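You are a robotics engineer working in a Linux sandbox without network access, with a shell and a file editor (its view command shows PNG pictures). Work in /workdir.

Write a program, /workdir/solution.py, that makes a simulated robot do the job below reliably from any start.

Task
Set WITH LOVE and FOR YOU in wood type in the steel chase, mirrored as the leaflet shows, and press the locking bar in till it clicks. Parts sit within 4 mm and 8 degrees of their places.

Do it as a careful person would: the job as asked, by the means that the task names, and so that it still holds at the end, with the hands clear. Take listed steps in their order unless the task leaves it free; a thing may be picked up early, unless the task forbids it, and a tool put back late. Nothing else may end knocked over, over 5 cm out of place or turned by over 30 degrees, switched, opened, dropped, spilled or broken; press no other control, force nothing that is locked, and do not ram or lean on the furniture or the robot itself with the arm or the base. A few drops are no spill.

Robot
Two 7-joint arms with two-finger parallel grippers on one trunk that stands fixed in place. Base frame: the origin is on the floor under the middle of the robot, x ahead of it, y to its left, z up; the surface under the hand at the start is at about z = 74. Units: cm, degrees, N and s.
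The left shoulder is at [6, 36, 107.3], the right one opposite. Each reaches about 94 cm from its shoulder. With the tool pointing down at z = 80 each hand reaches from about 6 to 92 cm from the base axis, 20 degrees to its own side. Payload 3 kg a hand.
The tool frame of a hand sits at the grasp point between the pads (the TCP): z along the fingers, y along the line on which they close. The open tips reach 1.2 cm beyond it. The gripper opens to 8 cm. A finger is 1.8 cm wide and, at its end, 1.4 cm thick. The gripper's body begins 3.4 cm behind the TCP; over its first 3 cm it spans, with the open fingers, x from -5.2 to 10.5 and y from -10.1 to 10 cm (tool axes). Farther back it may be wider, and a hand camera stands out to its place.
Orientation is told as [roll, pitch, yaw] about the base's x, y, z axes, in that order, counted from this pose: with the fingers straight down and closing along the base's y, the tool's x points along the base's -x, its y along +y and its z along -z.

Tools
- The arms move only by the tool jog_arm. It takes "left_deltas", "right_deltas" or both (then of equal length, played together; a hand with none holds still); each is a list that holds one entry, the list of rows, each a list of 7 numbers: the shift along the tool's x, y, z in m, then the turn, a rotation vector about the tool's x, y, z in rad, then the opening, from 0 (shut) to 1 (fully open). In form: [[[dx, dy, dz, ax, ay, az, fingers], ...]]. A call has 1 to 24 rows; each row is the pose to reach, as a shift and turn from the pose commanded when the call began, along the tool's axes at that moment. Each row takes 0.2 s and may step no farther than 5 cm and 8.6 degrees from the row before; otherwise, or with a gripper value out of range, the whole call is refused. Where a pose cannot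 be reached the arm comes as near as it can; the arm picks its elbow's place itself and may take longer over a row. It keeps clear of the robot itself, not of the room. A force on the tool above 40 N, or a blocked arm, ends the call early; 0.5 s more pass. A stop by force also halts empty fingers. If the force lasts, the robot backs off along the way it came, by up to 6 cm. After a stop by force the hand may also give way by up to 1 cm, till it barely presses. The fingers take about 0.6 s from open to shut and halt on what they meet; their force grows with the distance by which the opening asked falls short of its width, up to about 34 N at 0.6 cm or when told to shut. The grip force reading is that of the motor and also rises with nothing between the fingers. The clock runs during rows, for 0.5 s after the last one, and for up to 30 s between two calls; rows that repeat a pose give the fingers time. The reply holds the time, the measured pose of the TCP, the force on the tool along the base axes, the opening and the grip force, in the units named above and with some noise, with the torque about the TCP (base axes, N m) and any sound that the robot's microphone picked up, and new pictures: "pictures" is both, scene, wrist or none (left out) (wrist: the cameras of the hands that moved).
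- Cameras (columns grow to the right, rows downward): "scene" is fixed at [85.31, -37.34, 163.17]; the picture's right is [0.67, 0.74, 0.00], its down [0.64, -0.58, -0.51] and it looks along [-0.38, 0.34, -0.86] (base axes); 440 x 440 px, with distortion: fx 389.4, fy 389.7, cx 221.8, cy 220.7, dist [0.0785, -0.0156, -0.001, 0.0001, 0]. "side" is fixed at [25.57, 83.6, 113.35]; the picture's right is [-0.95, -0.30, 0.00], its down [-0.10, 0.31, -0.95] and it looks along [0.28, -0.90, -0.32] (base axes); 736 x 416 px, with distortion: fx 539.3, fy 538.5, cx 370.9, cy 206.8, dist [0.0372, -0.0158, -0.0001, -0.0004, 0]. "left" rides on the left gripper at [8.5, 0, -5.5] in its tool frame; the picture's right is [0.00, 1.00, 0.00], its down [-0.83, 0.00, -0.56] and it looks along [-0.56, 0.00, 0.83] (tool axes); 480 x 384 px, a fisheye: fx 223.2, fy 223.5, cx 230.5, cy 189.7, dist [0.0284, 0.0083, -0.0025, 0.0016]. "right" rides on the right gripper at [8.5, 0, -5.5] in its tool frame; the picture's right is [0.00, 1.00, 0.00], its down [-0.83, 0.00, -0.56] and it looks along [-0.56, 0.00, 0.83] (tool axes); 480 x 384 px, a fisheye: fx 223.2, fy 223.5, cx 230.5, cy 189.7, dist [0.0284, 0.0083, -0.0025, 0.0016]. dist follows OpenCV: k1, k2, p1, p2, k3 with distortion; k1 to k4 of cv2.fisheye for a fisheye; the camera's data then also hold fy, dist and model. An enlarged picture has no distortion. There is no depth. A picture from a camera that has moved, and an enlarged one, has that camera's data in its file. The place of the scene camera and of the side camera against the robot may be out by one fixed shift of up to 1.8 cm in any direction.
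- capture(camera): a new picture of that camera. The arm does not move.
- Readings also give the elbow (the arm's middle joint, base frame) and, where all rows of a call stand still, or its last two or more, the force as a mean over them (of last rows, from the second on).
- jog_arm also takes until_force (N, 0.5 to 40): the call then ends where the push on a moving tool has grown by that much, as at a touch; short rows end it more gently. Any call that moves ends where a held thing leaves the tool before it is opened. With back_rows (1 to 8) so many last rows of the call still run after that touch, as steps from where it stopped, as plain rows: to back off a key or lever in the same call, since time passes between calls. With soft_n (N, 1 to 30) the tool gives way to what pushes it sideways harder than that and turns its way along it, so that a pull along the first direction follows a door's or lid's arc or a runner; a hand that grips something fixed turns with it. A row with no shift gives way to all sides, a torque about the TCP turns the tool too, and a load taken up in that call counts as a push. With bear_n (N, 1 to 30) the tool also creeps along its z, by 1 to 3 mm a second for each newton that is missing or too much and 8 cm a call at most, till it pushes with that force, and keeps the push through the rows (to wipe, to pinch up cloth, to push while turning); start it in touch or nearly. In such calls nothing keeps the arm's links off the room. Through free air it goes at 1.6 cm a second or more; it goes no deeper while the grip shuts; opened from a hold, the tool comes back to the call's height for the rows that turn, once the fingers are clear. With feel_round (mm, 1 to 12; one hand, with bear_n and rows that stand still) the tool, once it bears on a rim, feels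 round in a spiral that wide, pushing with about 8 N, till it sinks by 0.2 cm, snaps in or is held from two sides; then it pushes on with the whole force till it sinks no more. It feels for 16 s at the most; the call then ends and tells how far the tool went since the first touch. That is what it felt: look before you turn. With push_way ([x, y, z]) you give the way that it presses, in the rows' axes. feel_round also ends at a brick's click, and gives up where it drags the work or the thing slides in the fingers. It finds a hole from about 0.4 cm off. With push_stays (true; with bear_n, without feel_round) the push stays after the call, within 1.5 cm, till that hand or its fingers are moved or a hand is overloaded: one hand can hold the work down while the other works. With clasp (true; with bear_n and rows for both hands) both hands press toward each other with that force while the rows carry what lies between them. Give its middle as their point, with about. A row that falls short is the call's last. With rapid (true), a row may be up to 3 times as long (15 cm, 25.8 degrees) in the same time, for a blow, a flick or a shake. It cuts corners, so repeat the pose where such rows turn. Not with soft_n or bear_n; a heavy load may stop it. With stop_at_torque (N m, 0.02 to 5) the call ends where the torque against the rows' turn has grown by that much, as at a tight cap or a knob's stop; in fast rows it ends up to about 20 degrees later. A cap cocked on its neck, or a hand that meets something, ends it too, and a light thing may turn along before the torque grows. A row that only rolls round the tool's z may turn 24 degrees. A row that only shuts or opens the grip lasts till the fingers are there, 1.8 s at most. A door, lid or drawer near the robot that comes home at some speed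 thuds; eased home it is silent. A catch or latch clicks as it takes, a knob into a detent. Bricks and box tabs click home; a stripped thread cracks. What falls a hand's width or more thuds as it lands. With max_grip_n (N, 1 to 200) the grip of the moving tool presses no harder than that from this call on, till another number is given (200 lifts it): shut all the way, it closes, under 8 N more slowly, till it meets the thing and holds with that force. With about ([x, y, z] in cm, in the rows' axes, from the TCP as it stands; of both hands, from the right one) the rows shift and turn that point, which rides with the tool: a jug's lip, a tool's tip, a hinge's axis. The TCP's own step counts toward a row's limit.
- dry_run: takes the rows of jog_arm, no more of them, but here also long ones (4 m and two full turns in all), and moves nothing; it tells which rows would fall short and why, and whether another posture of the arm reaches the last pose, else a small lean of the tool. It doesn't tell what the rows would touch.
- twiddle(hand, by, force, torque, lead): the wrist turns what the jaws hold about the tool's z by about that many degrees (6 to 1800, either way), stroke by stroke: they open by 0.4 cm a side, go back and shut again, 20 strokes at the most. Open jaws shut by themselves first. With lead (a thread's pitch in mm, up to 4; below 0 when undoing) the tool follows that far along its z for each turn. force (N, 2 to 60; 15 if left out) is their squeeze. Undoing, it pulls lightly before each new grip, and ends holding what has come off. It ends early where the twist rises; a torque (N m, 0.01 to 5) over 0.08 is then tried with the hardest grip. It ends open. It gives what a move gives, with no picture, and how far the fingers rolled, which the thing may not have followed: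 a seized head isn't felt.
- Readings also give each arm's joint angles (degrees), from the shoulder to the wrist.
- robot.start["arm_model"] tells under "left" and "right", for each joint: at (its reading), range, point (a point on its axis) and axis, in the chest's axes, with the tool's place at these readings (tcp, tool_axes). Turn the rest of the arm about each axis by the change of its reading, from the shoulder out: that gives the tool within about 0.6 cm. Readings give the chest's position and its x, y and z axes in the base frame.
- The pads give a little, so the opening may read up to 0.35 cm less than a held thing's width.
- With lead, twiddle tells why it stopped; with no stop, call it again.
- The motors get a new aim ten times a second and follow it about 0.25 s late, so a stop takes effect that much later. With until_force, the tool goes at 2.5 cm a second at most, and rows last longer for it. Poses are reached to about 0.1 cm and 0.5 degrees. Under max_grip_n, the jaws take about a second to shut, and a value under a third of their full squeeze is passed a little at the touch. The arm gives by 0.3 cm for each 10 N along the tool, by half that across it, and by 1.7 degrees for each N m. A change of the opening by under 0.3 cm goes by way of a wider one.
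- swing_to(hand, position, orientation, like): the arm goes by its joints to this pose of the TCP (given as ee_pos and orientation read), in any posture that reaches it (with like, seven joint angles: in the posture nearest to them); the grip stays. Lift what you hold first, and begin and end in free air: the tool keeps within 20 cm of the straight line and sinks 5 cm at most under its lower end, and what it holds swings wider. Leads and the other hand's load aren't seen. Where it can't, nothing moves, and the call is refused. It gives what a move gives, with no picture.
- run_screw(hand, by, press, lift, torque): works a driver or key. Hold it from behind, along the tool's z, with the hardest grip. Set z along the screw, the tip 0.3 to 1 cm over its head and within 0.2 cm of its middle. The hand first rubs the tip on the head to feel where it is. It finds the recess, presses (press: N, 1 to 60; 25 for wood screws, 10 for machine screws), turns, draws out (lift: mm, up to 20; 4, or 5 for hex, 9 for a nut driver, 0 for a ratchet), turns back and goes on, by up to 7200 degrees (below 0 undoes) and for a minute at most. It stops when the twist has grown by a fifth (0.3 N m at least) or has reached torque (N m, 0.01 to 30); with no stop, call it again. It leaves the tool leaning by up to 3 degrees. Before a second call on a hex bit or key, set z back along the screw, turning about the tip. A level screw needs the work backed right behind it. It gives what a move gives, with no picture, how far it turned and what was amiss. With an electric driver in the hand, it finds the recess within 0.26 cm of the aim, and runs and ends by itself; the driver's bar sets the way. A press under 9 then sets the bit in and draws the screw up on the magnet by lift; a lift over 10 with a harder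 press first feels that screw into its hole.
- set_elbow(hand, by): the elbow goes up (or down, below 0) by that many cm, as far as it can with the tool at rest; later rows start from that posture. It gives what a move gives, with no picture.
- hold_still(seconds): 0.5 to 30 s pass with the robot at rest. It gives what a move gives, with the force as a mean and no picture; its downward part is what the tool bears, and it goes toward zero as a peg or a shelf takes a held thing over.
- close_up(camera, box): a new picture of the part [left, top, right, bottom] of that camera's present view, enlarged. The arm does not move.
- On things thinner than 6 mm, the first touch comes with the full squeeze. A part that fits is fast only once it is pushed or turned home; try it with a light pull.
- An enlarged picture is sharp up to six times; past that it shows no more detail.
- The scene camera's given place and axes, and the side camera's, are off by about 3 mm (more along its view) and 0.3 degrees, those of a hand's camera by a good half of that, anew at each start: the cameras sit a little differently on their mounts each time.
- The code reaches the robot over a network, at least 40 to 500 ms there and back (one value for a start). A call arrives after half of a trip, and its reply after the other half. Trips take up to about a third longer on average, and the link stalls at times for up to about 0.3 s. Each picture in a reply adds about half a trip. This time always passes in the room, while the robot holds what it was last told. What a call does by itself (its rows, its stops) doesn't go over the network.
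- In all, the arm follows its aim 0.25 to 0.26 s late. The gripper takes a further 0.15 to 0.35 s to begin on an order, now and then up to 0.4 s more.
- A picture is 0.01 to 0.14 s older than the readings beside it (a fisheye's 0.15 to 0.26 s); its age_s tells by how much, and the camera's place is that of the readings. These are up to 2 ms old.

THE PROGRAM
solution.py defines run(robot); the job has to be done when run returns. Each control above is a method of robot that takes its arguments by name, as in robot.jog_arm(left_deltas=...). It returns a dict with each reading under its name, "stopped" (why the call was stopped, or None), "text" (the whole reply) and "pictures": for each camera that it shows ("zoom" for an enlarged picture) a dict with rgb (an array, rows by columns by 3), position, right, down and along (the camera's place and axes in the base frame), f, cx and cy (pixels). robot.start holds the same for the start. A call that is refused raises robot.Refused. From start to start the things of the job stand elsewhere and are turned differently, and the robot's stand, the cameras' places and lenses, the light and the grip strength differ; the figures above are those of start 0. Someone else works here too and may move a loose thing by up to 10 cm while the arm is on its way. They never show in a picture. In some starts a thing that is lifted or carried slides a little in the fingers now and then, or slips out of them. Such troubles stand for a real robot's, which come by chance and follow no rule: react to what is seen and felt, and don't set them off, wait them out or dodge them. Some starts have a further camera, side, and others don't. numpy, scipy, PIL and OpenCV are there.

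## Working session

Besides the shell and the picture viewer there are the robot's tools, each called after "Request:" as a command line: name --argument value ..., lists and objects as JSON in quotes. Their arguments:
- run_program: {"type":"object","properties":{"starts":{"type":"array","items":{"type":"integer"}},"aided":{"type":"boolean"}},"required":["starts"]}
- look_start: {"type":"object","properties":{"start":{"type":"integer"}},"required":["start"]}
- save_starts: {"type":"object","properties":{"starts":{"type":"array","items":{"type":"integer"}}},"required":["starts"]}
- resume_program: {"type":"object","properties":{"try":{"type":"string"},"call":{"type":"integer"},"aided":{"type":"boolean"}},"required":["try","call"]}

Start 0 reads:
t: 0.0
left_ee_pos: [59.31, 29.72, 101.47]
left_orientation: [0.0, 0.0, 0.0]
left_wrist_force: [0.5, 0.3, 0.5]
left_torque: [-0.02, 0.0, 0.0]
left_gripper_width: 7.99
left_gripper_force: 0.0
left_joint angles: [5.3, 1.7, 1.4, 125.2, -0.1, 53.1, 6.7]
left_elbow: [14.97, 34.99, 138.5]
right_ee_pos: [51.75, -14.46, 109.41]
right_orientation: [0.0, 0.0, 0.0]
right_wrist_force: [-0.6, -0.1, 0.2]
right_torque: [-0.01, 0.01, -0.01]
right_gripper_width: 8.02
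right_gripper_force: 0.1
right_joint angles: [19.1, -8.2, 5.8, 124.5, 0.9, 63.7, 24.5]
right_elbow: [9.16, -33.69, 139.79]
chest position: [0.01, -0.0, 107.29]
chest axes: [[1.0, 0.0, 0.0], [0.0, 1.0, 0.0], [0.0, 0.0, 1.0]]
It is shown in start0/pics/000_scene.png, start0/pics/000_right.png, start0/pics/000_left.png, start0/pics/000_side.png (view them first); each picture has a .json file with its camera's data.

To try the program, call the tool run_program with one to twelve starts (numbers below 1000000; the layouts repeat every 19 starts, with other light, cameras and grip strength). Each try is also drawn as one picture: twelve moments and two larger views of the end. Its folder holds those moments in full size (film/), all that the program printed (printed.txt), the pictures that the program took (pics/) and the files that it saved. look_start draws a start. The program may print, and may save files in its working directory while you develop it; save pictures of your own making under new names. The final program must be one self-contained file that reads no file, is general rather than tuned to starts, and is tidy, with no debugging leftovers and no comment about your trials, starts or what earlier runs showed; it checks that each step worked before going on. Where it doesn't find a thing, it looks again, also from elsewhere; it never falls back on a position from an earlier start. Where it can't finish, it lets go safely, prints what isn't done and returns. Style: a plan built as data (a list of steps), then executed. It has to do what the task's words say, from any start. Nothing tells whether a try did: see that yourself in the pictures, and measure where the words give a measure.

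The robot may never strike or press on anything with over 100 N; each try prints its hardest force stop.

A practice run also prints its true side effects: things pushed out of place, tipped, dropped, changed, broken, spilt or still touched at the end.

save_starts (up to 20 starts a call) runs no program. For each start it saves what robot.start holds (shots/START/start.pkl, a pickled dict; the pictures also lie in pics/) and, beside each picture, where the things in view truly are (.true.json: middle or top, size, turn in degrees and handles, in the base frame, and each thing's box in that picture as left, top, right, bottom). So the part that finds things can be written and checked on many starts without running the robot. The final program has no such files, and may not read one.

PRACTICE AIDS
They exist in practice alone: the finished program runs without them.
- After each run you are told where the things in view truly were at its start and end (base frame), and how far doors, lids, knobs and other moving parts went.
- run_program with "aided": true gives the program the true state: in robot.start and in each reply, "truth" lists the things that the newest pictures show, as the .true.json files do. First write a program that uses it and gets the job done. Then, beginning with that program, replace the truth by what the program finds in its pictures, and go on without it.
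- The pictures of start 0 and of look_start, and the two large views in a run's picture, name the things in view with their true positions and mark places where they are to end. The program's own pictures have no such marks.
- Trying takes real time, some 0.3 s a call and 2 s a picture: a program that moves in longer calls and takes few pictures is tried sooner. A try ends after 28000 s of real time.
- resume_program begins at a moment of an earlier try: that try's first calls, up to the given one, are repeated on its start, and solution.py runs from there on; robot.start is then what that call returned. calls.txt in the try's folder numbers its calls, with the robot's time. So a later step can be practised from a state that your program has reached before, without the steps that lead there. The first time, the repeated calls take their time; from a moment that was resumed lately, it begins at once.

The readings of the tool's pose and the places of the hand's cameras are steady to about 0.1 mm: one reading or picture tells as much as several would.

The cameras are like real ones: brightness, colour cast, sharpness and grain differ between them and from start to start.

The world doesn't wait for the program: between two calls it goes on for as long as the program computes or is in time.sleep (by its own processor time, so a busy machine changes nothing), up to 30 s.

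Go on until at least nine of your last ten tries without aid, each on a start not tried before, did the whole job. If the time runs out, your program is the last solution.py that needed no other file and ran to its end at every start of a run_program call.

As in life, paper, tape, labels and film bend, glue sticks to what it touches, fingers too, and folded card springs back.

```bash
cd /workdir; ls -laR . | head -60; cat start0/pics/*.json; nproc; free -g; python3 -c "import cv2,scipy,numpy;print(cv2.__version__,scipy.__version__,numpy.__version__)"
```

```text
.:
total 16
drwxr-xr-x  4 agent agent 4096 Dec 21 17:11 .
drwxr-xr-x 22 root  root  4096 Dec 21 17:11 ..
drwxr-xr-x  2 agent agent 4096 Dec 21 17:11 pics
drwxr-xr-x  3 agent agent 4096 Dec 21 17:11 start0

./pics:
total 8
drwxr-xr-x 2 agent agent 4096 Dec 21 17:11 .
drwxr-xr-x 4 agent agent 4096 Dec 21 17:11 ..

./start0:
total 12
drwxr-xr-x 3 agent agent 4096 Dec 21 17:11 .
drwxr-xr-x 4 agent agent 4096 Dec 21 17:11 ..
drwxr-xr-x 2 agent agent 4096 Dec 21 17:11 pics

./start0/pics:
total 1228
drwxr-xr-x 2 agent agent   4096 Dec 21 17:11 .
drwxr-xr-x 3 agent agent   4096 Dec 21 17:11 ..
-rw-r--r-- 1 agent agent    269 Jan  1  1970 000_left.json
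-rw-r--r-- 1 agent agent 245208 Jan  1  1970 000_left.png
-rw-r--r-- 1 agent agent    268 Jan  1  1970 000_right.json
-rw-r--r-- 1 agent agent 274354 Jan  1  1970 000_right.png
-rw-r--r-- 1 agent agent    274 Jan  1  1970 000_scene.json
-rw-r--r-- 1 agent agent 302263 Jan  1  1970 000_scene.png
-rw-r--r-- 1 agent agent    276 Jan  1  1970 000_side.json
-rw-r--r-- 1 agent agent 409513 Jan  1  1970 000_side.png
{"position": [50.78, 29.73, 106.99], "right": [0.0011, 1.0, 0.0009], "down": [0.8267, -0.0014, 0.5626], "along": [0.5626, 0.0002, -0.8267], "f": 223.2, "cx": 230.5, "cy": 189.7, "fy": 223.5, "dist": [0.0284, 0.0083, -0.0025, 0.0016], "model": "fisheye", "age_s": 0.237}{"position": [43.2, -14.42, 114.93], "right": [0.0008, 1.0, 0.001], "down": [0.8266, -0.0013, 0.5629], "along": [0.5629, 0.0004, -0.8266], "f": 223.2, "cx": 230.5, "cy": 189.7, "fy": 223.5, "dist": [0.0284, 0.0083, -0.0025, 0.0016], "model": "fisheye", "age_s": 0.192}{"position": [85.31, -37.34, 163.17], "right": [0.6686, 0.7437, 0.0], "down": [0.6417, -0.5769, -0.5055], "along": [-0.3759, 0.3379, -0.8628], "f": 389.4, "cx": 221.8, "cy": 220.7, "fy": 389.7, "dist": [0.0785, -0.0156, -0.001, 0.0001, 0], "model": "radial", "age_s": 0.069}{"position": [25.57, 83.6, 113.35], "right": [-0.9545, -0.2982, 0.0], "down": [-0.0964, 0.3085, -0.9463], "along": [0.2822, -0.9033, -0.3232], "f": 539.3, "cx": 370.9, "cy": 206.8, "fy": 538.5, "dist": [0.0372, -0.0158, -0.0001, -0.0004, 0], "model": "radial", "age_s": 0.074}2
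               total        used        free      shared  buff/cache   available
Mem:               3           0           3           0           0           3
Swap:              0           0           0
4.12.0 1.16.1 2.3.5
```

View /workdir/start0/pics/000_scene.png

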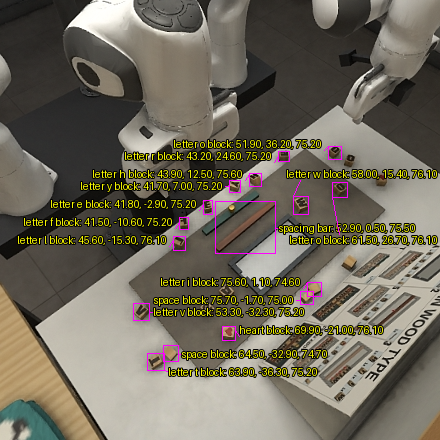

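View /workdir/start0/pics/000_right.png

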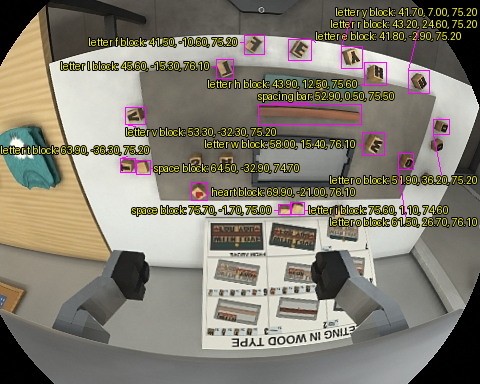

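View /workdir/start0/pics/000_left.png

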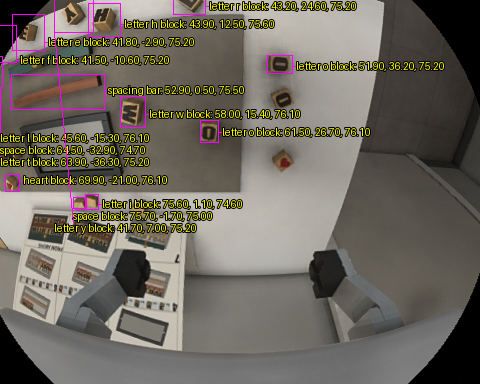

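View /workdir/start0/pics/000_side.png

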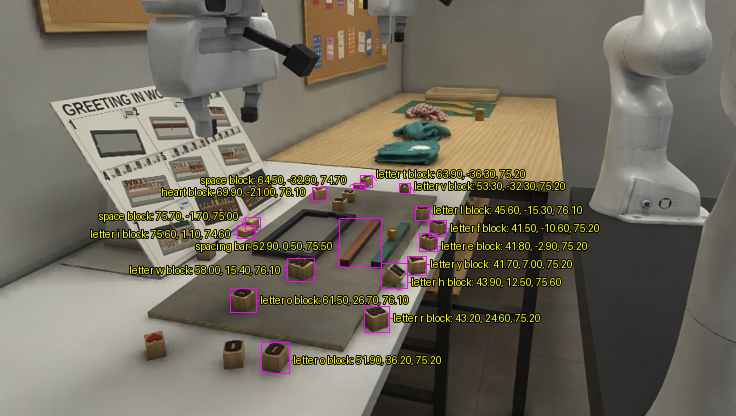

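Request:
save_starts --starts '[0,1,2,3,4,5,6,7,8,9,10,11,12,13,14,15,16,17,18]'

```text
shots/0: start.pkl, pics/000_scene.true.json, pics/000_right.true.json, pics/000_left.true.json, pics/000_side.true.json
shots/1: start.pkl, pics/000_scene.true.json, pics/000_right.true.json, pics/000_left.true.json, pics/000_side.true.json
shots/2: start.pkl, pics/000_scene.true.json, pics/000_right.true.json, pics/000_left.true.json, pics/000_side.true.json
shots/3: start.pkl, pics/000_scene.true.json, pics/000_right.true.json, pics/000_left.true.json, pics/000_side.true.json
shots/4: start.pkl, pics/000_scene.true.json, pics/000_right.true.json, pics/000_left.true.json, pics/000_side.true.json
shots/5: start.pkl, pics/000_scene.true.json, pics/000_right.true.json, pics/000_left.true.json, pics/000_side.true.json
shots/6: start.pkl, pics/000_scene.true.json, pics/000_right.true.json, pics/000_left.true.json, pics/000_side.true.json
shots/7: start.pkl, pics/000_scene.true.json, pics/000_right.true.json, pics/000_left.true.json, pics/000_side.true.json
shots/8: start.pkl, pics/000_scene.true.json, pics/000_right.true.json, pics/000_left.true.json, pics/000_side.true.json
shots/9: start.pkl, pics/000_scene.true.json, pics/000_right.true.json, pics/000_left.true.json, pics/000_side.true.json
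shots/10: start.pkl, pics/000_scene.true.json, pics/000_right.true.json, pics/000_left.true.json, pics/000_side.true.json
shots/11: start.pkl, pics/000_scene.true.json, pics/000_right.true.json, pics/000_left.true.json, pics/000_side.true.json
shots/12: start.pkl, pics/000_scene.true.json, pics/000_right.true.json, pics/000_left.true.json, pics/000_side.true.json
shots/13: start.pkl, pics/000_scene.true.json, pics/000_right.true.json, pics/000_left.true.json, pics/000_side.true.json
shots/14: start.pkl, pics/000_scene.true.json, pics/000_right.true.json, pics/000_left.true.json, pics/000_side.true.json
shots/15: start.pkl, pics/000_scene.true.json, pics/000_right.true.json, pics/000_left.true.json, pics/000_side.true.json
shots/16: start.pkl, pics/000_scene.true.json, pics/000_right.true.json, pics/000_left.true.json, pics/000_side.true.json
shots/17: start.pkl, pics/000_scene.true.json, pics/000_right.true.json, pics/000_left.true.json, pics/000_side.true.json
shots/18: start.pkl, pics/000_scene.true.json, pics/000_right.true.json, pics/000_left.true.json, pics/000_side.true.json
```

Request:
look_start --start 1

```text
t: 0.0
left_ee_pos: [52.83, 22.32, 100.64]
left_orientation: [0.0, 0.0, 0.0]
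left_wrist_force: [-0.2, 0.0, -0.7]
left_torque: [0.0, -0.03, -0.03]
left_gripper_width: 7.98
left_gripper_force: 0.0
left_joint angles: [9.7, -5.5, 6.6, 135.2, 0.8, 50.3, 15.7]
left_elbow: [10.9, 34.2, 139.28]
right_ee_pos: [52.21, -18.56, 104.19]
right_orientation: [0.0, 0.0, 0.0]
right_wrist_force: [0.4, 0.3, 0.1]
right_torque: [0.01, 0.01, -0.05]
right_gripper_width: 8.02
right_gripper_force: 0.1
right_joint angles: [14.8, -7.3, 5.8, 131.5, 0.9, 55.7, 20.0]
right_elbow: [9.64, -34.17, 139.5]
chest position: [0.01, 0.0, 107.3]
chest axes: [[1.0, 0.0004, 0.0], [-0.0004, 1.0, 0.0], [0.0, 0.0, 1.0]]
pictures: runs/002_start1/pics/000_scene.png, runs/002_start1/pics/000_right.png, runs/002_start1/pics/000_left.png, runs/002_start1/pics/000_side.png
```

```bash
cd /workdir; ls shots/0 shots/0/pics; cat shots/0/pics/000_scene.true.json; echo; python3 -c "
import pickle
d=pickle.load(open('shots/0/start.pkl','rb'))
for k,v in d.items():
    if k=='pictures':
        for c,p in v.items(): print(c,{a:(b if a!='rgb' else b.shape) for a,b in p.items()})
    else: print(k,v)
"
```

```text
shots/0:
pics
start.pkl

shots/0/pics:
000_left.json
000_left.png
000_left.true.json
000_right.json
000_right.png
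000_right.true.json
000_scene.json
000_scene.png
000_scene.true.json
000_side.json
000_side.png
000_side.true.json
{"time_s": 0.0, "things": [{"name": "spacing bar", "centre": [52.9, 0.5, 75.5], "size": [19.9, 1.6, 1.2], "yaw": -89.0, "tilt": 0, "foot_top_z": [74.9, 76.1], "box": [215, 201, 275, 253]}, {"name": "letter w block", "centre": [58.0, 15.4, 76.1], "size": [3.2, 2.5, 2.3], "yaw": -18.0, "tilt": 0, "foot_top_z": [74.9, 77.2], "box": [293, 196, 308, 214]}, {"name": "letter i block", "centre": [75.6, 1.1, 74.6], "size": [1.3, 2.5, 2.3], "yaw": 73.0, "tilt": 90, "foot_top_z": [74.0, 75.3], "box": [307, 282, 321, 296]}, {"name": "letter t block", "centre": [63.9, -36.3, 75.2], "size": [2.0, 2.5, 2.3], "yaw": 170.0, "tilt": 0, "foot_top_z": [74.0, 76.3], "box": [147, 353, 164, 370]}, {"name": "letter h block", "centre": [43.9, 12.5, 75.6], "size": [2.2, 2.5, 2.3], "yaw": 82.0, "tilt": 27, "foot_top_z": [74.0, 77.2], "box": [249, 173, 261, 186]}, {"name": "space block", "centre": [64.5, -32.9, 74.7], "size": [1.4, 2.5, 2.0], "yaw": -151.0, "tilt": 90, "foot_top_z": [74.0, 75.4], "box": [163, 345, 178, 361]}, {"name": "letter l block", "centre": [45.6, -15.3, 76.1], "size": [1.9, 2.5, 2.3], "yaw": 113.0, "tilt": 0, "foot_top_z": [74.9, 77.2], "box": [173, 236, 185, 250]}, {"name": "letter o block", "centre": [51.9, 36.2, 75.2], "size": [2.2, 2.5, 2.3], "yaw": -180.0, "tilt": 0, "foot_top_z": [74.0, 76.3], "box": [328, 146, 341, 159]}, {"name": "letter v block", "centre": [53.3, -32.3, 75.2], "size": [2.2, 2.5, 2.3], "yaw": 10.0, "tilt": 0, "foot_top_z": [74.0, 76.3], "box": [133, 303, 149, 320]}, {"name": "letter e block", "centre": [41.8, -2.9, 75.2], "size": [1.9, 2.5, 2.3], "yaw": -118.0, "tilt": 0, "foot_top_z": [74.0, 76.3], "box": [203, 200, 212, 214]}, {"name":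 "heart block", "centre": [69.9, -21.0, 76.1], "size": [2.1, 2.5, 2.3], "yaw": -51.0, "tilt": 0, "foot_top_z": [74.9, 77.2], "box": [222, 326, 235, 340]}, {"name": "letter f block", "centre": [41.5, -10.6, 75.2], "size": [1.9, 2.5, 2.3], "yaw": 56.0, "tilt": 0, "foot_top_z": [74.0, 76.3], "box": [179, 217, 188, 229]}, {"name": "letter o block", "centre": [61.5, 26.7, 76.1], "size": [2.2, 2.5, 2.3], "yaw": 82.0, "tilt": 0, "foot_top_z": [74.9, 77.2], "box": [332, 182, 347, 197]}, {"name": "letter r block", "centre": [43.2, 24.6, 75.2], "size": [2.1, 2.5, 2.3], "yaw": -40.0, "tilt": 0, "foot_top_z": [74.0, 76.3], "box": [278, 151, 289, 161]}, {"name": "space block", "centre": [75.7, -1.7, 75.0], "size": [1.4, 2.5, 2.0], "yaw": 177.0, "tilt": 0, "foot_top_z": [74.0, 76.0], "box": [300, 291, 313, 304]}, {"name": "letter y block", "centre": [41.7, 7.0, 75.2], "size": [2.1, 2.5, 2.3], "yaw": -62.0, "tilt": 0, "foot_top_z": [74.0, 76.3], "box": [229, 180, 240, 192]}]}
stopped None
text t: 0.0
left_ee_pos: [59.31, 29.72, 101.47]
left_orientation: [0.0, 0.0, 0.0]
left_wrist_force: [0.5, 0.3, 0.5]
left_torque: [-0.02, 0.0, 0.0]
left_gripper_width: 7.99
left_gripper_force: 0.0
left_joint angles: [5.3, 1.7, 1.4, 125.2, -0.1, 53.1, 6.7]
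left_elbow: [14.97, 34.99, 138.5]
right_ee_pos: [51.75, -14.46, 109.41]
right_orientation: [0.0, 0.0, 0.0]
right_wrist_force: [-0.6, -0.1, 0.2]
right_torque: [-0.01, 0.01, -0.01]
right_gripper_width: 8.02
right_gripper_force: 0.1
right_joint angles: [19.1, -8.2, 5.8, 124.5, 0.9, 63.7, 24.5]
right_elbow: [9.16, -33.69, 139.79]
chest position: [0.01, -0.0, 107.29]
chest axes: [[1.0, 0.0, 0.0], [0.0, 1.0, 0.0], [0.0, 0.0, 1.0]]
t 0.0
left_ee_pos [59.31, 29.72, 101.47]
left_orientation [0.0, 0.0, 0.0]
left_wrist_force [0.5, 0.3, 0.5]
left_torque [-0.02, 0.0, 0.0]
left_gripper_width 7.99
left_gripper_force 0.0
left_joint angles [5.3, 1.7, 1.4, 125.2, -0.1, 53.1, 6.7]
left_elbow [14.97, 34.99, 138.5]
right_ee_pos [51.75, -14.46, 109.41]
right_orientation [0.0, 0.0, 0.0]
right_wrist_force [-0.6, -0.1, 0.2]
right_torque [-0.01, 0.01, -0.01]
right_gripper_width 8.02
right_gripper_force 0.1
right_joint angles [19.1, -8.2, 5.8, 124.5, 0.9, 63.7, 24.5]
right_elbow [9.16, -33.69, 139.79]
chest position [0.01, -0.0, 107.29]
chest axes [[1.0, 0.0, 0.0], [0.0, 1.0, 0.0], [0.0, 0.0, 1.0]]
scene {'position': array([ 85.31, -37.34, 163.17]), 'right': array([0.6686, 0.7437, 0.    ]), 'down': array([ 0.6417, -0.5769, -0.5055]), 'along': array([-0.3759,  0.3379, -0.8628]), 'f': 389.4, 'cx': 221.8, 'cy': 220.7, 'fy': 389.7, 'dist': array([ 0.0785, -0.0156, -0.001 ,  0.0001,  0.    ]), 'model': 'radial', 'age_s': 0.069, 'rgb': (440, 440, 3)}
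right {'position': array([ 43.2 , -14.42, 114.93]), 'right': array([8.e-04, 1.e+00, 1.e-03]), 'down': array([ 0.8266, -0.0013,  0.5629]), 'along': array([ 5.629e-01,  4.000e-04, -8.266e-01]), 'f': 223.2, 'cx': 230.5, 'cy': 189.7, 'fy': 223.5, 'dist': array([ 0.0284,  0.0083, -0.0025,  0.0016]), 'model': 'fisheye', 'age_s': 0.192, 'rgb': (384, 480, 3)}
left {'position': array([ 50.78,  29.73, 106.99]), 'right': array([1.1e-03, 1.0e+00, 9.0e-04]), 'down': array([ 0.8267, -0.0014,  0.5626]), 'along': array([ 5.626e-01,  2.000e-04, -8.267e-01]), 'f': 223.2, 'cx': 230.5, 'cy': 189.7, 'fy': 223.5, 'dist': array([ 0.0284,  0.0083, -0.0025,  0.0016]), 'model': 'fisheye', 'age_s': 0.237, 'rgb': (384, 480, 3)}
side {'position': array([ 25.57,  83.6 , 113.35]), 'right': array([-0.9545, -0.2982,  0.    ]), 'down': array([-0.0964,  0.3085, -0.9463]), 'along': array([ 0.2822, -0.9033, -0.3232]), 'f': 539.3, 'cx': 370.9, 'cy': 206.8, 'fy': 538.5, 'dist': array([ 0.0372, -0.0158, -0.0001, -0.0004,  0.    ]), 'model': 'radial', 'age_s': 0.074, 'rgb': (416, 736, 3)}
arm_model {'left': {'at': [5.27, 1.74, 1.45, 125.16, -0.06, 53.11, 6.74], 'range': [[-164.0, 164.0], [-99.0, 99.0], [-164.0, 164.0], [6.0, 174.0], [-164.0, 164.0], [-33.0, 179.0], [-209.0, 119.0]], 'point': [[6.0, 36.0, 0.0], [6.0, 36.0, 0.0], [6.95, 35.91, 31.59], [15.14, 34.95, 31.34], [50.56, 30.77, 14.88], [50.56, 30.77, 14.88], [59.3, 29.73, 4.18]], 'axis': [[0.0, 0.0, -1.0], [0.0918, 0.9958, 0.0], [-0.0302, 0.0028, -0.9995], [0.1169, 0.9931, -0.0008], [-0.7942, 0.094, 0.6004], [0.1175, 0.9931, 0.0], [0.0001, 0.0, 1.0]], 'slides': [False, False, False, False, False, False, False], 'tcp': [59.3, 29.73, -5.82], 'tool_axes': [[-1.0, 0.0001, 0.0001], [0.0001, 1.0, 0.0], [-0.0001, 0.0, -1.0]]}, 'right': {'at': [19.15, -8.17, 5.82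, 124.45, 0.92, 63.68, 24.5], 'range': [[-164.0, 164.0], [-99.0, 99.0], [-164.0, 164.0], [6.0, 174.0], [-164.0, 164.0], [-33.0, 179.0], [-209.0, 119.0]], 'point': [[6.0, -36.0, 0.0], [6.0, -36.0, 0.0], [1.76, -37.47, 31.28], [9.16, -34.02, 32.45], [43.75, -18.11, 22.82], [43.75, -18.11, 22.82], [51.76, -14.46, 12.12]], 'axis': [[0.0, 0.0, 1.0], [-0.328, 0.9447, 0.0], [-0.1343, -0.0466, 0.9898], [-0.4212, 0.9069, -0.0144], [0.8156, 0.3717, -0.4434], [-0.4147, 0.91, 0.0], [0.0, 0.0, -1.0]], 'slides': [False, False, False, False, False, False, False], 'tcp': [51.76, -14.46, 2.12], 'tool_axes': [[-1.0, 0.0, 0.0], [0.0, 1.0, 0.0], [0.0, 0.0, -1.0]]}}
```

View /workdir/runs/002_start1/pics/000_scene.png

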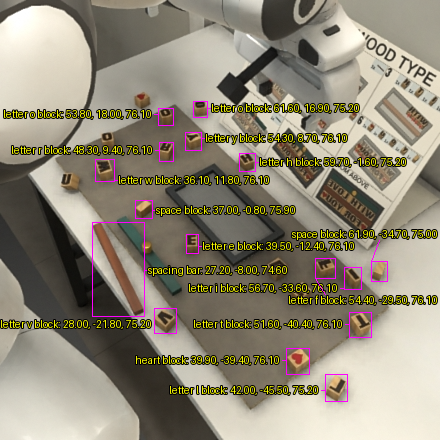

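View /workdir/runs/002_start1/pics/000_right.png

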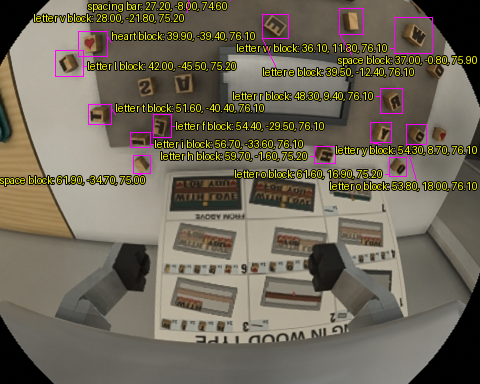

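```bash
cd /workdir; cat > solution.py <<'EOF'
import numpy as np, pickle
from PIL import Image
def run(robot):
    print([k for k in dir(robot) if not k.startswith('_')])
    print(robot.start.get('truth'))
    r = robot.close_up(camera='scene', box=[270,260,440,440])
    print(r['text'], {k:v for k,v in r['pictures']['zoom'].items() if k!='rgb'}, r['pictures']['zoom']['rgb'].shape)
    r = robot.close_up(camera='right', box=[190,205,390,355])
    print(r['text'], {k:v for k,v in r['pictures']['zoom'].items() if k!='rgb'}, r['pictures']['zoom']['rgb'].shape)
    r = robot.close_up(camera='right', box=[200,215,280,275])
    print(r['text'], {k:v for k,v in r['pictures']['zoom'].items() if k!='rgb'}, r['pictures']['zoom']['rgb'].shape)
    r = robot.close_up(camera='right', box=[260,215,340,275])
    r = robot.close_up(camera='right', box=[230,60,390,200])
    print(r['text'], {k:v for k,v in r['pictures']['zoom'].items() if k!='rgb'}, r['pictures']['zoom']['rgb'].shape)
    r = robot.close_up(camera='side', box=[260,190,430,290])
    print(r['text'], {k:v for k,v in r['pictures']['zoom'].items() if k!='rgb'}, r['pictures']['zoom']['rgb'].shape)
    r = robot.close_up(camera='scene', box=[190,180,320,310])
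    print(r['text'], {k:v for k,v in r['pictures']['zoom'].items() if k!='rgb'}, r['pictures']['zoom']['rgb'].shape)
    r = robot.close_up(camera='right', box=[0,0,480,384])
    print(r['text'], {k:v for k,v in r['pictures']['zoom'].items() if k!='rgb'}, r['pictures']['zoom']['rgb'].shape)
    print(r.get('truth'))
EOF
```

```text
(no output)
```

Request:
run_program --starts '[0]' --aided true

```text
start 0: the program ran to its end; ended at 2 s after 8 calls; force stops 0; side effects: none; picture: runs/003_start0/film.png
truly, at the start (base frame, cm): spacing bar middle [52.9, 0.5, 75.5], turned -89.0 degrees; letter w block middle [58.0, 15.4, 76.1], turned -18.0 degrees; letter i block middle [75.6, 1.1, 74.6], turned 73.0 degrees; letter t block middle [63.9, -36.3, 75.2], turned 170.0 degrees; letter h block middle [43.9, 12.5, 75.6], turned 82.0 degrees; space block middle [64.5, -32.9, 74.7], turned -151.0 degrees; letter l block middle [45.6, -15.3, 76.1], turned 113.0 degrees; letter o block middle [51.9, 36.2, 75.2], turned -180.0 degrees; letter v block middle [53.3, -32.3, 75.2], turned 10.0 degrees; letter e block middle [41.8, -2.9, 75.2], turned -118.0 degrees; heart block middle [69.9, -21.0, 76.1], turned -51.0 degrees; letter f block middle [41.5, -10.6, 75.2], turned 56.0 degrees; letter o block middle [61.5, 26.7, 76.1], turned 82.0 degrees; letter r block middle [43.2, 24.6, 75.2], turned -40.0 degrees; space block middle [75.7, -1.7, 75.0], turned 177.0 degrees; letter y block middle [41.7, 7.0, 75.2], turned -62.0 degrees
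truly, at the end (base frame, cm): spacing bar middle [52.9, 0.5, 75.5], turned -89.0 degrees; letter w block middle [58.0, 15.4, 76.1], turned -18.0 degrees; letter i block middle [75.6, 1.1, 74.6], turned 73.0 degrees; letter t block middle [63.9, -36.3, 75.2], turned 170.0 degrees; letter h block middle [43.9, 12.5, 75.6], turned 82.0 degrees; space block middle [64.5, -32.9, 74.7], turned -151.0 degrees; letter l block middle [45.6, -15.3, 76.1], turned 113.0 degrees; letter o block middle [51.9, 36.2, 75.2], turned -180.0 degrees; letter v block middle [53.3, -32.3, 75.2], turned 10.0 degrees; letter e block middle [41.8, -2.9, 75.2], turned -118.0 degrees; heart block middle [69.9, -21.0, 76.1], turned -51.0 degrees; letter f block middle [41.5, -10.6, 75.2], turned 56.0 degrees; letter o block middle [61.5, 26.7, 76.1], turned 82.0 degrees; letter r block middle [43.2, 24.6, 75.2], turned -40.0 degrees; space block middle [75.7, -1.7, 75.0], turned 177.0 degrees; letter y block middle [41.7, 7.0, 75.2], turned -62.0 degrees
e_s': 0.089} (440, 440, 3)
0.50 times; it has an f, cx and cy of its own {'position': array([ 43.2 , -14.42, 114.93]), 'right': array([8.0e-04, 1.0e+00, 1.1e-03]), 'down': array([ 0.8266, -0.0013,  0.5628]), 'along': array([ 5.628e-01,  5.000e-04, -8.266e-01]), 'f': 111.9, 'cx': 239.8, 'cy': 239.8, 'age_s': 0.191} (480, 480, 3)
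[{'name': 'spacing bar', 'centre': [52.9, 0.5, 75.5], 'size': [19.9, 1.6, 1.2], 'yaw': -89.0, 'tilt': 0, 'foot_top_z': [74.9, 76.1]}, {'name': 'letter w block', 'centre': [58.0, 15.4, 76.1], 'size': [3.2, 2.5, 2.3], 'yaw': -18.0, 'tilt': 0, 'foot_top_z': [74.9, 77.2]}, {'name': 'letter i block', 'centre': [75.6, 1.1, 74.6], 'size': [1.3, 2.5, 2.3], 'yaw': 73.0, 'tilt': 90, 'foot_top_z': [74.0, 75.3]}, {'name': 'letter t block', 'centre': [63.9, -36.3, 75.2], 'size': [2.0, 2.5, 2.3], 'yaw': 170.0, 'tilt': 0, 'foot_top_z': [74.0, 76.3]}, {'name': 'letter h block', 'centre': [43.9, 12.5, 75.6], 'size': [2.2, 2.5, 2.3], 'yaw': 82.0, 'tilt': 27, 'foot_top_z': [74.0, 77.2]}, {'name': 'space block', 'centre': [64.5, -32.9, 74.7], 'size': [1.4, 2.5, 2.0], 'yaw': -151.0, 'tilt': 90, 'foot_top_z': [74.0, 75.4]}, {'name': 'letter l block', 'centre': [45.6, -15.3, 76.1], 'size': [1.9, 2.5, 2.3], 'yaw': 113.0, 'tilt': 0, 'foot_top_z': [74.9, 77.2]}, {'name': 'letter o block', 'centre': [51.9, 36.2, 75.2], 'size': [2.2, 2.5, 2.3], 'yaw': -180.0, 'tilt': 0, 'foot_top_z': [74.0, 76.3]}, {'name': 'letter v block', 'centre': [53.3, -32.3, 75.2], 'size': [2.2, 2.5, 2.3], 'yaw': 10.0, 'tilt': 0, 'foot_top_z': [74.0, 76.3]}, {'name': 'letter e block', 'centre': [41.8, -2.9, 75.2], 'size': [1.9, 2.5, 2.3], 'yaw': -118.0, 'tilt': 0, 'foot_top_z': [74.0, 76.3]}, {'name': 'heart block', 'centre': [69.9, -21.0, 76.1], 'size': [2.1, 2.5, 2.3], 'yaw': -51.0, 'tilt': 0, 'foot_top_z': [74.9, 77.2]}, {'name': 'letter f block', 'centre': [41.5, -10.6, 75.2], 'size': [1.9, 2.5, 2.3], 'yaw': 56.0, 'tilt': 0, 'foot_top_z': [74.0, 76.3]}, {'name': 'letter o block', 'centre': [61.5, 26.7, 76.1], 'size': [2.2, 2.5, 2.3], 'yaw': 82.0, 'tilt': 0, 'foot_top_z': [74.9, 77.2]}, {'name': 'letter r block', 'centre':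 [43.2, 24.6, 75.2], 'size': [2.1, 2.5, 2.3], 'yaw': -40.0, 'tilt': 0, 'foot_top_z': [74.0, 76.3]}, {'name': 'space block', 'centre': [75.7, -1.7, 75.0], 'size': [1.4, 2.5, 2.0], 'yaw': 177.0, 'tilt': 0, 'foot_top_z': [74.0, 76.0]}, {'name': 'letter y block', 'centre': [41.7, 7.0, 75.2], 'size': [2.1, 2.5, 2.3], 'yaw': -62.0, 'tilt': 0, 'foot_top_z': [74.0, 76.3]}]
```

```bash
cd /workdir; ls -R runs/003_start0; cat runs/003_start0/printed.txt | cut -c1-600; cat runs/003_start0/calls.txt
```

```text
runs/003_start0:
calls.txt
film
film.png
pics
printed.txt
solution.py

runs/003_start0/film:
00_0s.png
01_0s.png
02_0s.png
03_0s.png
04_0s.png
05_0s.png
06_2s.png
07_2s.png
08_2s.png
09_2s.png
10_2s.png
11_2s.png

runs/003_start0/pics:
000_left.json
000_left.png
000_right.json
000_right.png
000_scene.json
000_scene.png
000_side.json
000_side.png
001_zoom.json
001_zoom.png
002_zoom.json
002_zoom.png
003_zoom.json
003_zoom.png
004_zoom.json
004_zoom.png
005_zoom.json
005_zoom.png
006_zoom.json
006_zoom.png
007_zoom.json
007_zoom.png
008_zoom.json
008_zoom.png
['Refused', 'start']
[{'name': 'spacing bar', 'centre': [52.9, 0.5, 75.5], 'size': [19.9, 1.6, 1.2], 'yaw': -89.0, 'tilt': 0, 'foot_top_z': [74.9, 76.1]}, {'name': 'letter w block', 'centre': [58.0, 15.4, 76.1], 'size': [3.2, 2.5, 2.3], 'yaw': -18.0, 'tilt': 0, 'foot_top_z': [74.9, 77.2]}, {'name': 'letter i block', 'centre': [75.6, 1.1, 74.6], 'size': [1.3, 2.5, 2.3], 'yaw': 73.0, 'tilt': 90, 'foot_top_z': [74.0, 75.3]}, {'name': 'letter t block', 'centre': [63.9, -36.3, 75.2], 'size': [2.0, 2.5, 2.3], 'yaw': 170.0, 'tilt': 0, 'foot_top_z': [74.0, 76.3]}, {'name': 'letter h block', 'centre': [43.9, 12.5, 75.6], '
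2.50 times; it has an f, cx and cy of its own {'position': array([ 85.31, -37.34, 163.17]), 'right': array([0.6686, 0.7437, 0.    ]), 'down': array([ 0.6417, -0.5769, -0.5055]), 'along': array([-0.3759,  0.3379, -0.8628]), 'f': 973.7, 'cx': -105.6, 'cy': -96.4, 'age_s': 0.085} (440, 440, 3)
1.67 times; it has an f, cx and cy of its own {'position': array([ 43.21, -14.43, 114.94]), 'right': array([0.001 , 1.    , 0.0012]), 'down': array([ 0.8265, -0.0016,  0.5629]), 'along': array([ 5.629e-01,  5.000e-04, -8.265e-01]), 'f': 372.8, 'cx': 82.2, 'cy': 21.1, 'age_s': 0.183} (480, 480, 3)
5.66 times; it has an f, cx and cy of its own {'position': array([ 43.2 , -14.42, 114.94]), 'right': array([8.0e-04, 1.0e+00, 1.1e-03]), 'down': array([ 0.8266, -0.0014,  0.5629]), 'along': array([ 5.629e-01,  5.000e-04, -8.266e-01]), 'f': 1263.9, 'cx': 181.9, 'cy': -88.8, 'age_s': 0.169} (480, 480, 3)
2.21 times; it has an f, cx and cy of its own {'position': array([ 43.2 , -14.42, 114.93]), 'right': array([8.0e-04, 1.0e+00, 1.1e-03]), 'down': array([ 0.8266, -0.0013,  0.5628]), 'along': array([ 5.628e-01,  5.000e-04, -8.266e-01]), 'f': 493.7, 'cx': 0.9, 'cy': 420.8, 'age_s': 0.18} (480, 480, 3)
4.16 times; it has an f, cx and cy of its own {'position': array([ 25.57,  83.6 , 113.35]), 'right': array([-0.9545, -0.2982,  0.    ]), 'down': array([-0.0964,  0.3085, -0.9463]), 'along': array([ 0.2822, -0.9033, -0.3232]), 'f': 2241.1, 'cx': 475.2, 'cy': 69.8, 'age_s': 0.072} (416, 736, 3)
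3.40 times; it has an f, cx and cy of its own {'position': array([ 85.31, -37.34, 163.17]), 'right': array([0.6686, 0.7437, 0.    ]), 'down': array([ 0.6417, -0.5769, -0.5055]), 'along': array([-0.3759,  0.3379, -0.8628]), 'f': 1323.3, 'cx': 107.9, 'cy': 138.0, 'age_s': 0.089} (440, 440, 3)
0.50 times; it has an f, cx and cy of its own {'position': array([ 43.2 , -14.42, 114.93]), 'right': array([8.0e-04, 1.0e+00, 1.1e-03]), 'down': array([ 0.8266, -0.0013,  0.5628]), 'along': array([ 5.628e-01,  5.000e-04, -8.266e-01]), 'f': 111.9, 'cx': 239.8, 'cy': 239.8, 'age_s': 0.191} (480, 480, 3)
[{'name': 'spacing bar', 'centre': [52.9, 0.5, 75.5], 'size': [19.9, 1.6, 1.2], 'yaw': -89.0, 'tilt': 0, 'foot_top_z': [74.9, 76.1]}, {'name': 'letter w block', 'centre': [58.0, 15.4, 76.1], 'size': [3.2, 2.5, 2.3], 'yaw': -18.0, 'tilt': 0, 'foot_top_z': [74.9, 77.2]}, {'name': 'letter i block', 'centre': [75.6, 1.1, 74.6], 'size': [1.3, 2.5, 2.3], 'yaw': 73.0, 'tilt': 90, 'foot_top_z': [74.0, 75.3]}, {'name': 'letter t block', 'centre': [63.9, -36.3, 75.2], 'size': [2.0, 2.5, 2.3], 'yaw': 170.0, 'tilt': 0, 'foot_top_z': [74.0, 76.3]}, {'name': 'letter h block', 'centre': [43.9, 12.5, 75.6], '
1 0.1 s close_up
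2 0.5 s close_up
3 0.8 s close_up
4 1.1 s close_up
5 1.4 s close_up
6 1.7 s close_up
7 2.0 s close_up
8 2.2 s close_up
```

View /workdir/runs/003_start0/film.png

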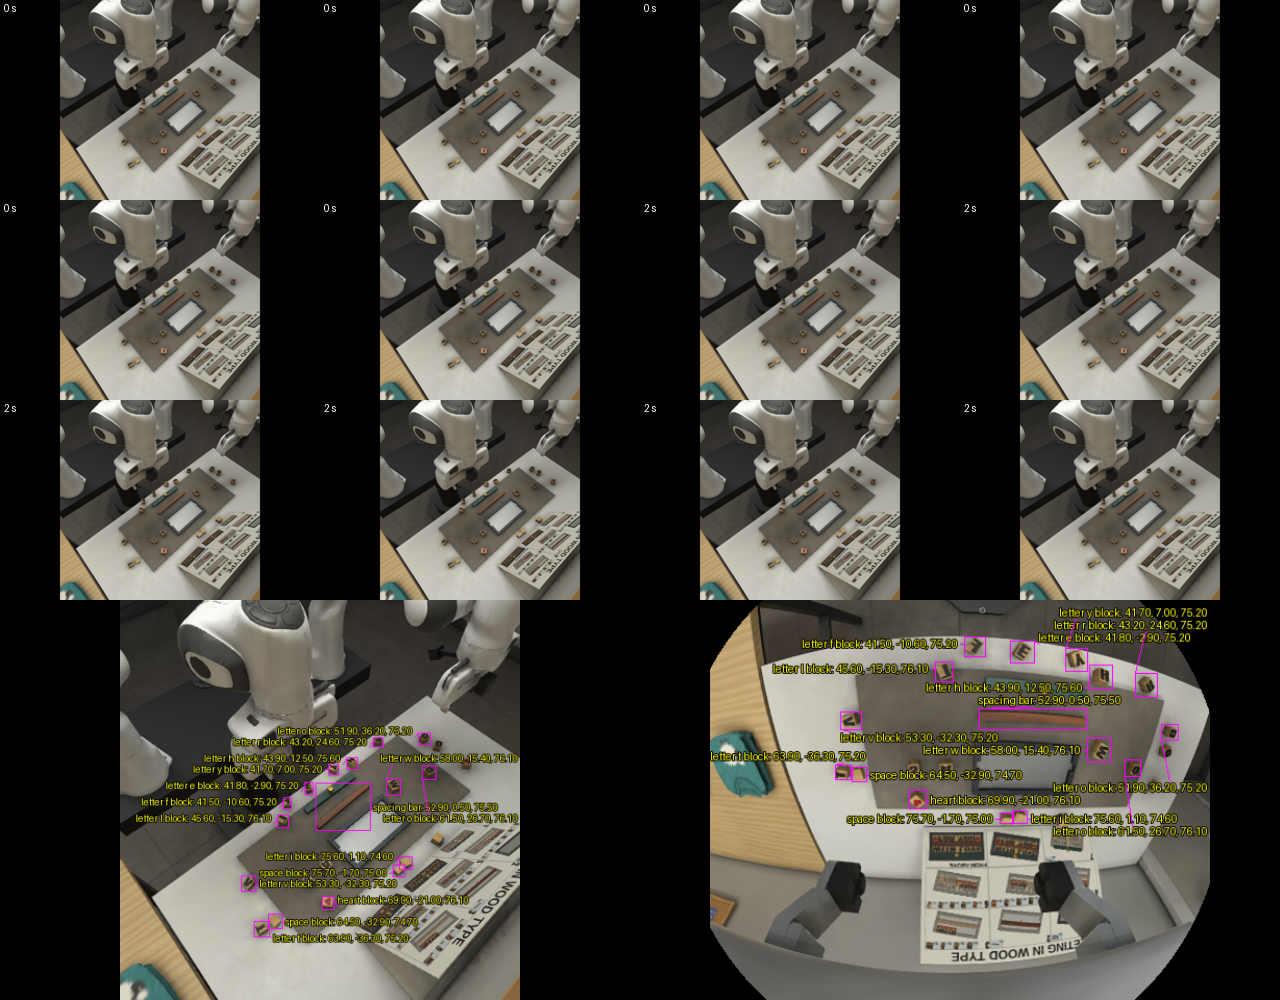

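```bash
cd /workdir; mkdir -p w; cat > mont.py <<'EOF'
import sys, cv2, numpy as np
def mont(files, out, cols=3, size=None, rot=False, scale=1.0):
    ims=[cv2.imread(f) if isinstance(f,str) else f for f in files]
    if rot: ims=[i[::-1,::-1] for i in ims]
    if scale!=1: ims=[cv2.resize(i,None,fx=scale,fy=scale,interpolation=cv2.INTER_CUBIC if scale>1 else cv2.INTER_AREA) for i in ims]
    h=max(i.shape[0] for i in ims); w=max(i.shape[1] for i in ims)
    rows=(len(ims)+cols-1)//cols
    M=np.zeros((rows*h,cols*w,3),np.uint8)
    for k,i in enumerate(ims):
        M[k//cols*h:k//cols*h+i.shape[0],k%cols*w:k%cols*w+i.shape[1]]=i
    cv2.imwrite(out,M)
if __name__=='__main__':
    out=sys.argv[1]; cols=int(sys.argv[2]); scale=float(sys.argv[3]); rot=int(sys.argv[4])
    mont(sys.argv[5:],out,cols,rot=rot,scale=scale)
EOF
P=runs/003_start0/pics; python3 mont.py w/a.png 2 1.5 1 $P/002_zoom.png $P/003_zoom.png $P/004_zoom.png $P/005_zoom.png;  python3 mont.py w/b.png 2 1.3 0 $P/006_zoom.png $P/007_zoom.png
```

```text
(no output)
```

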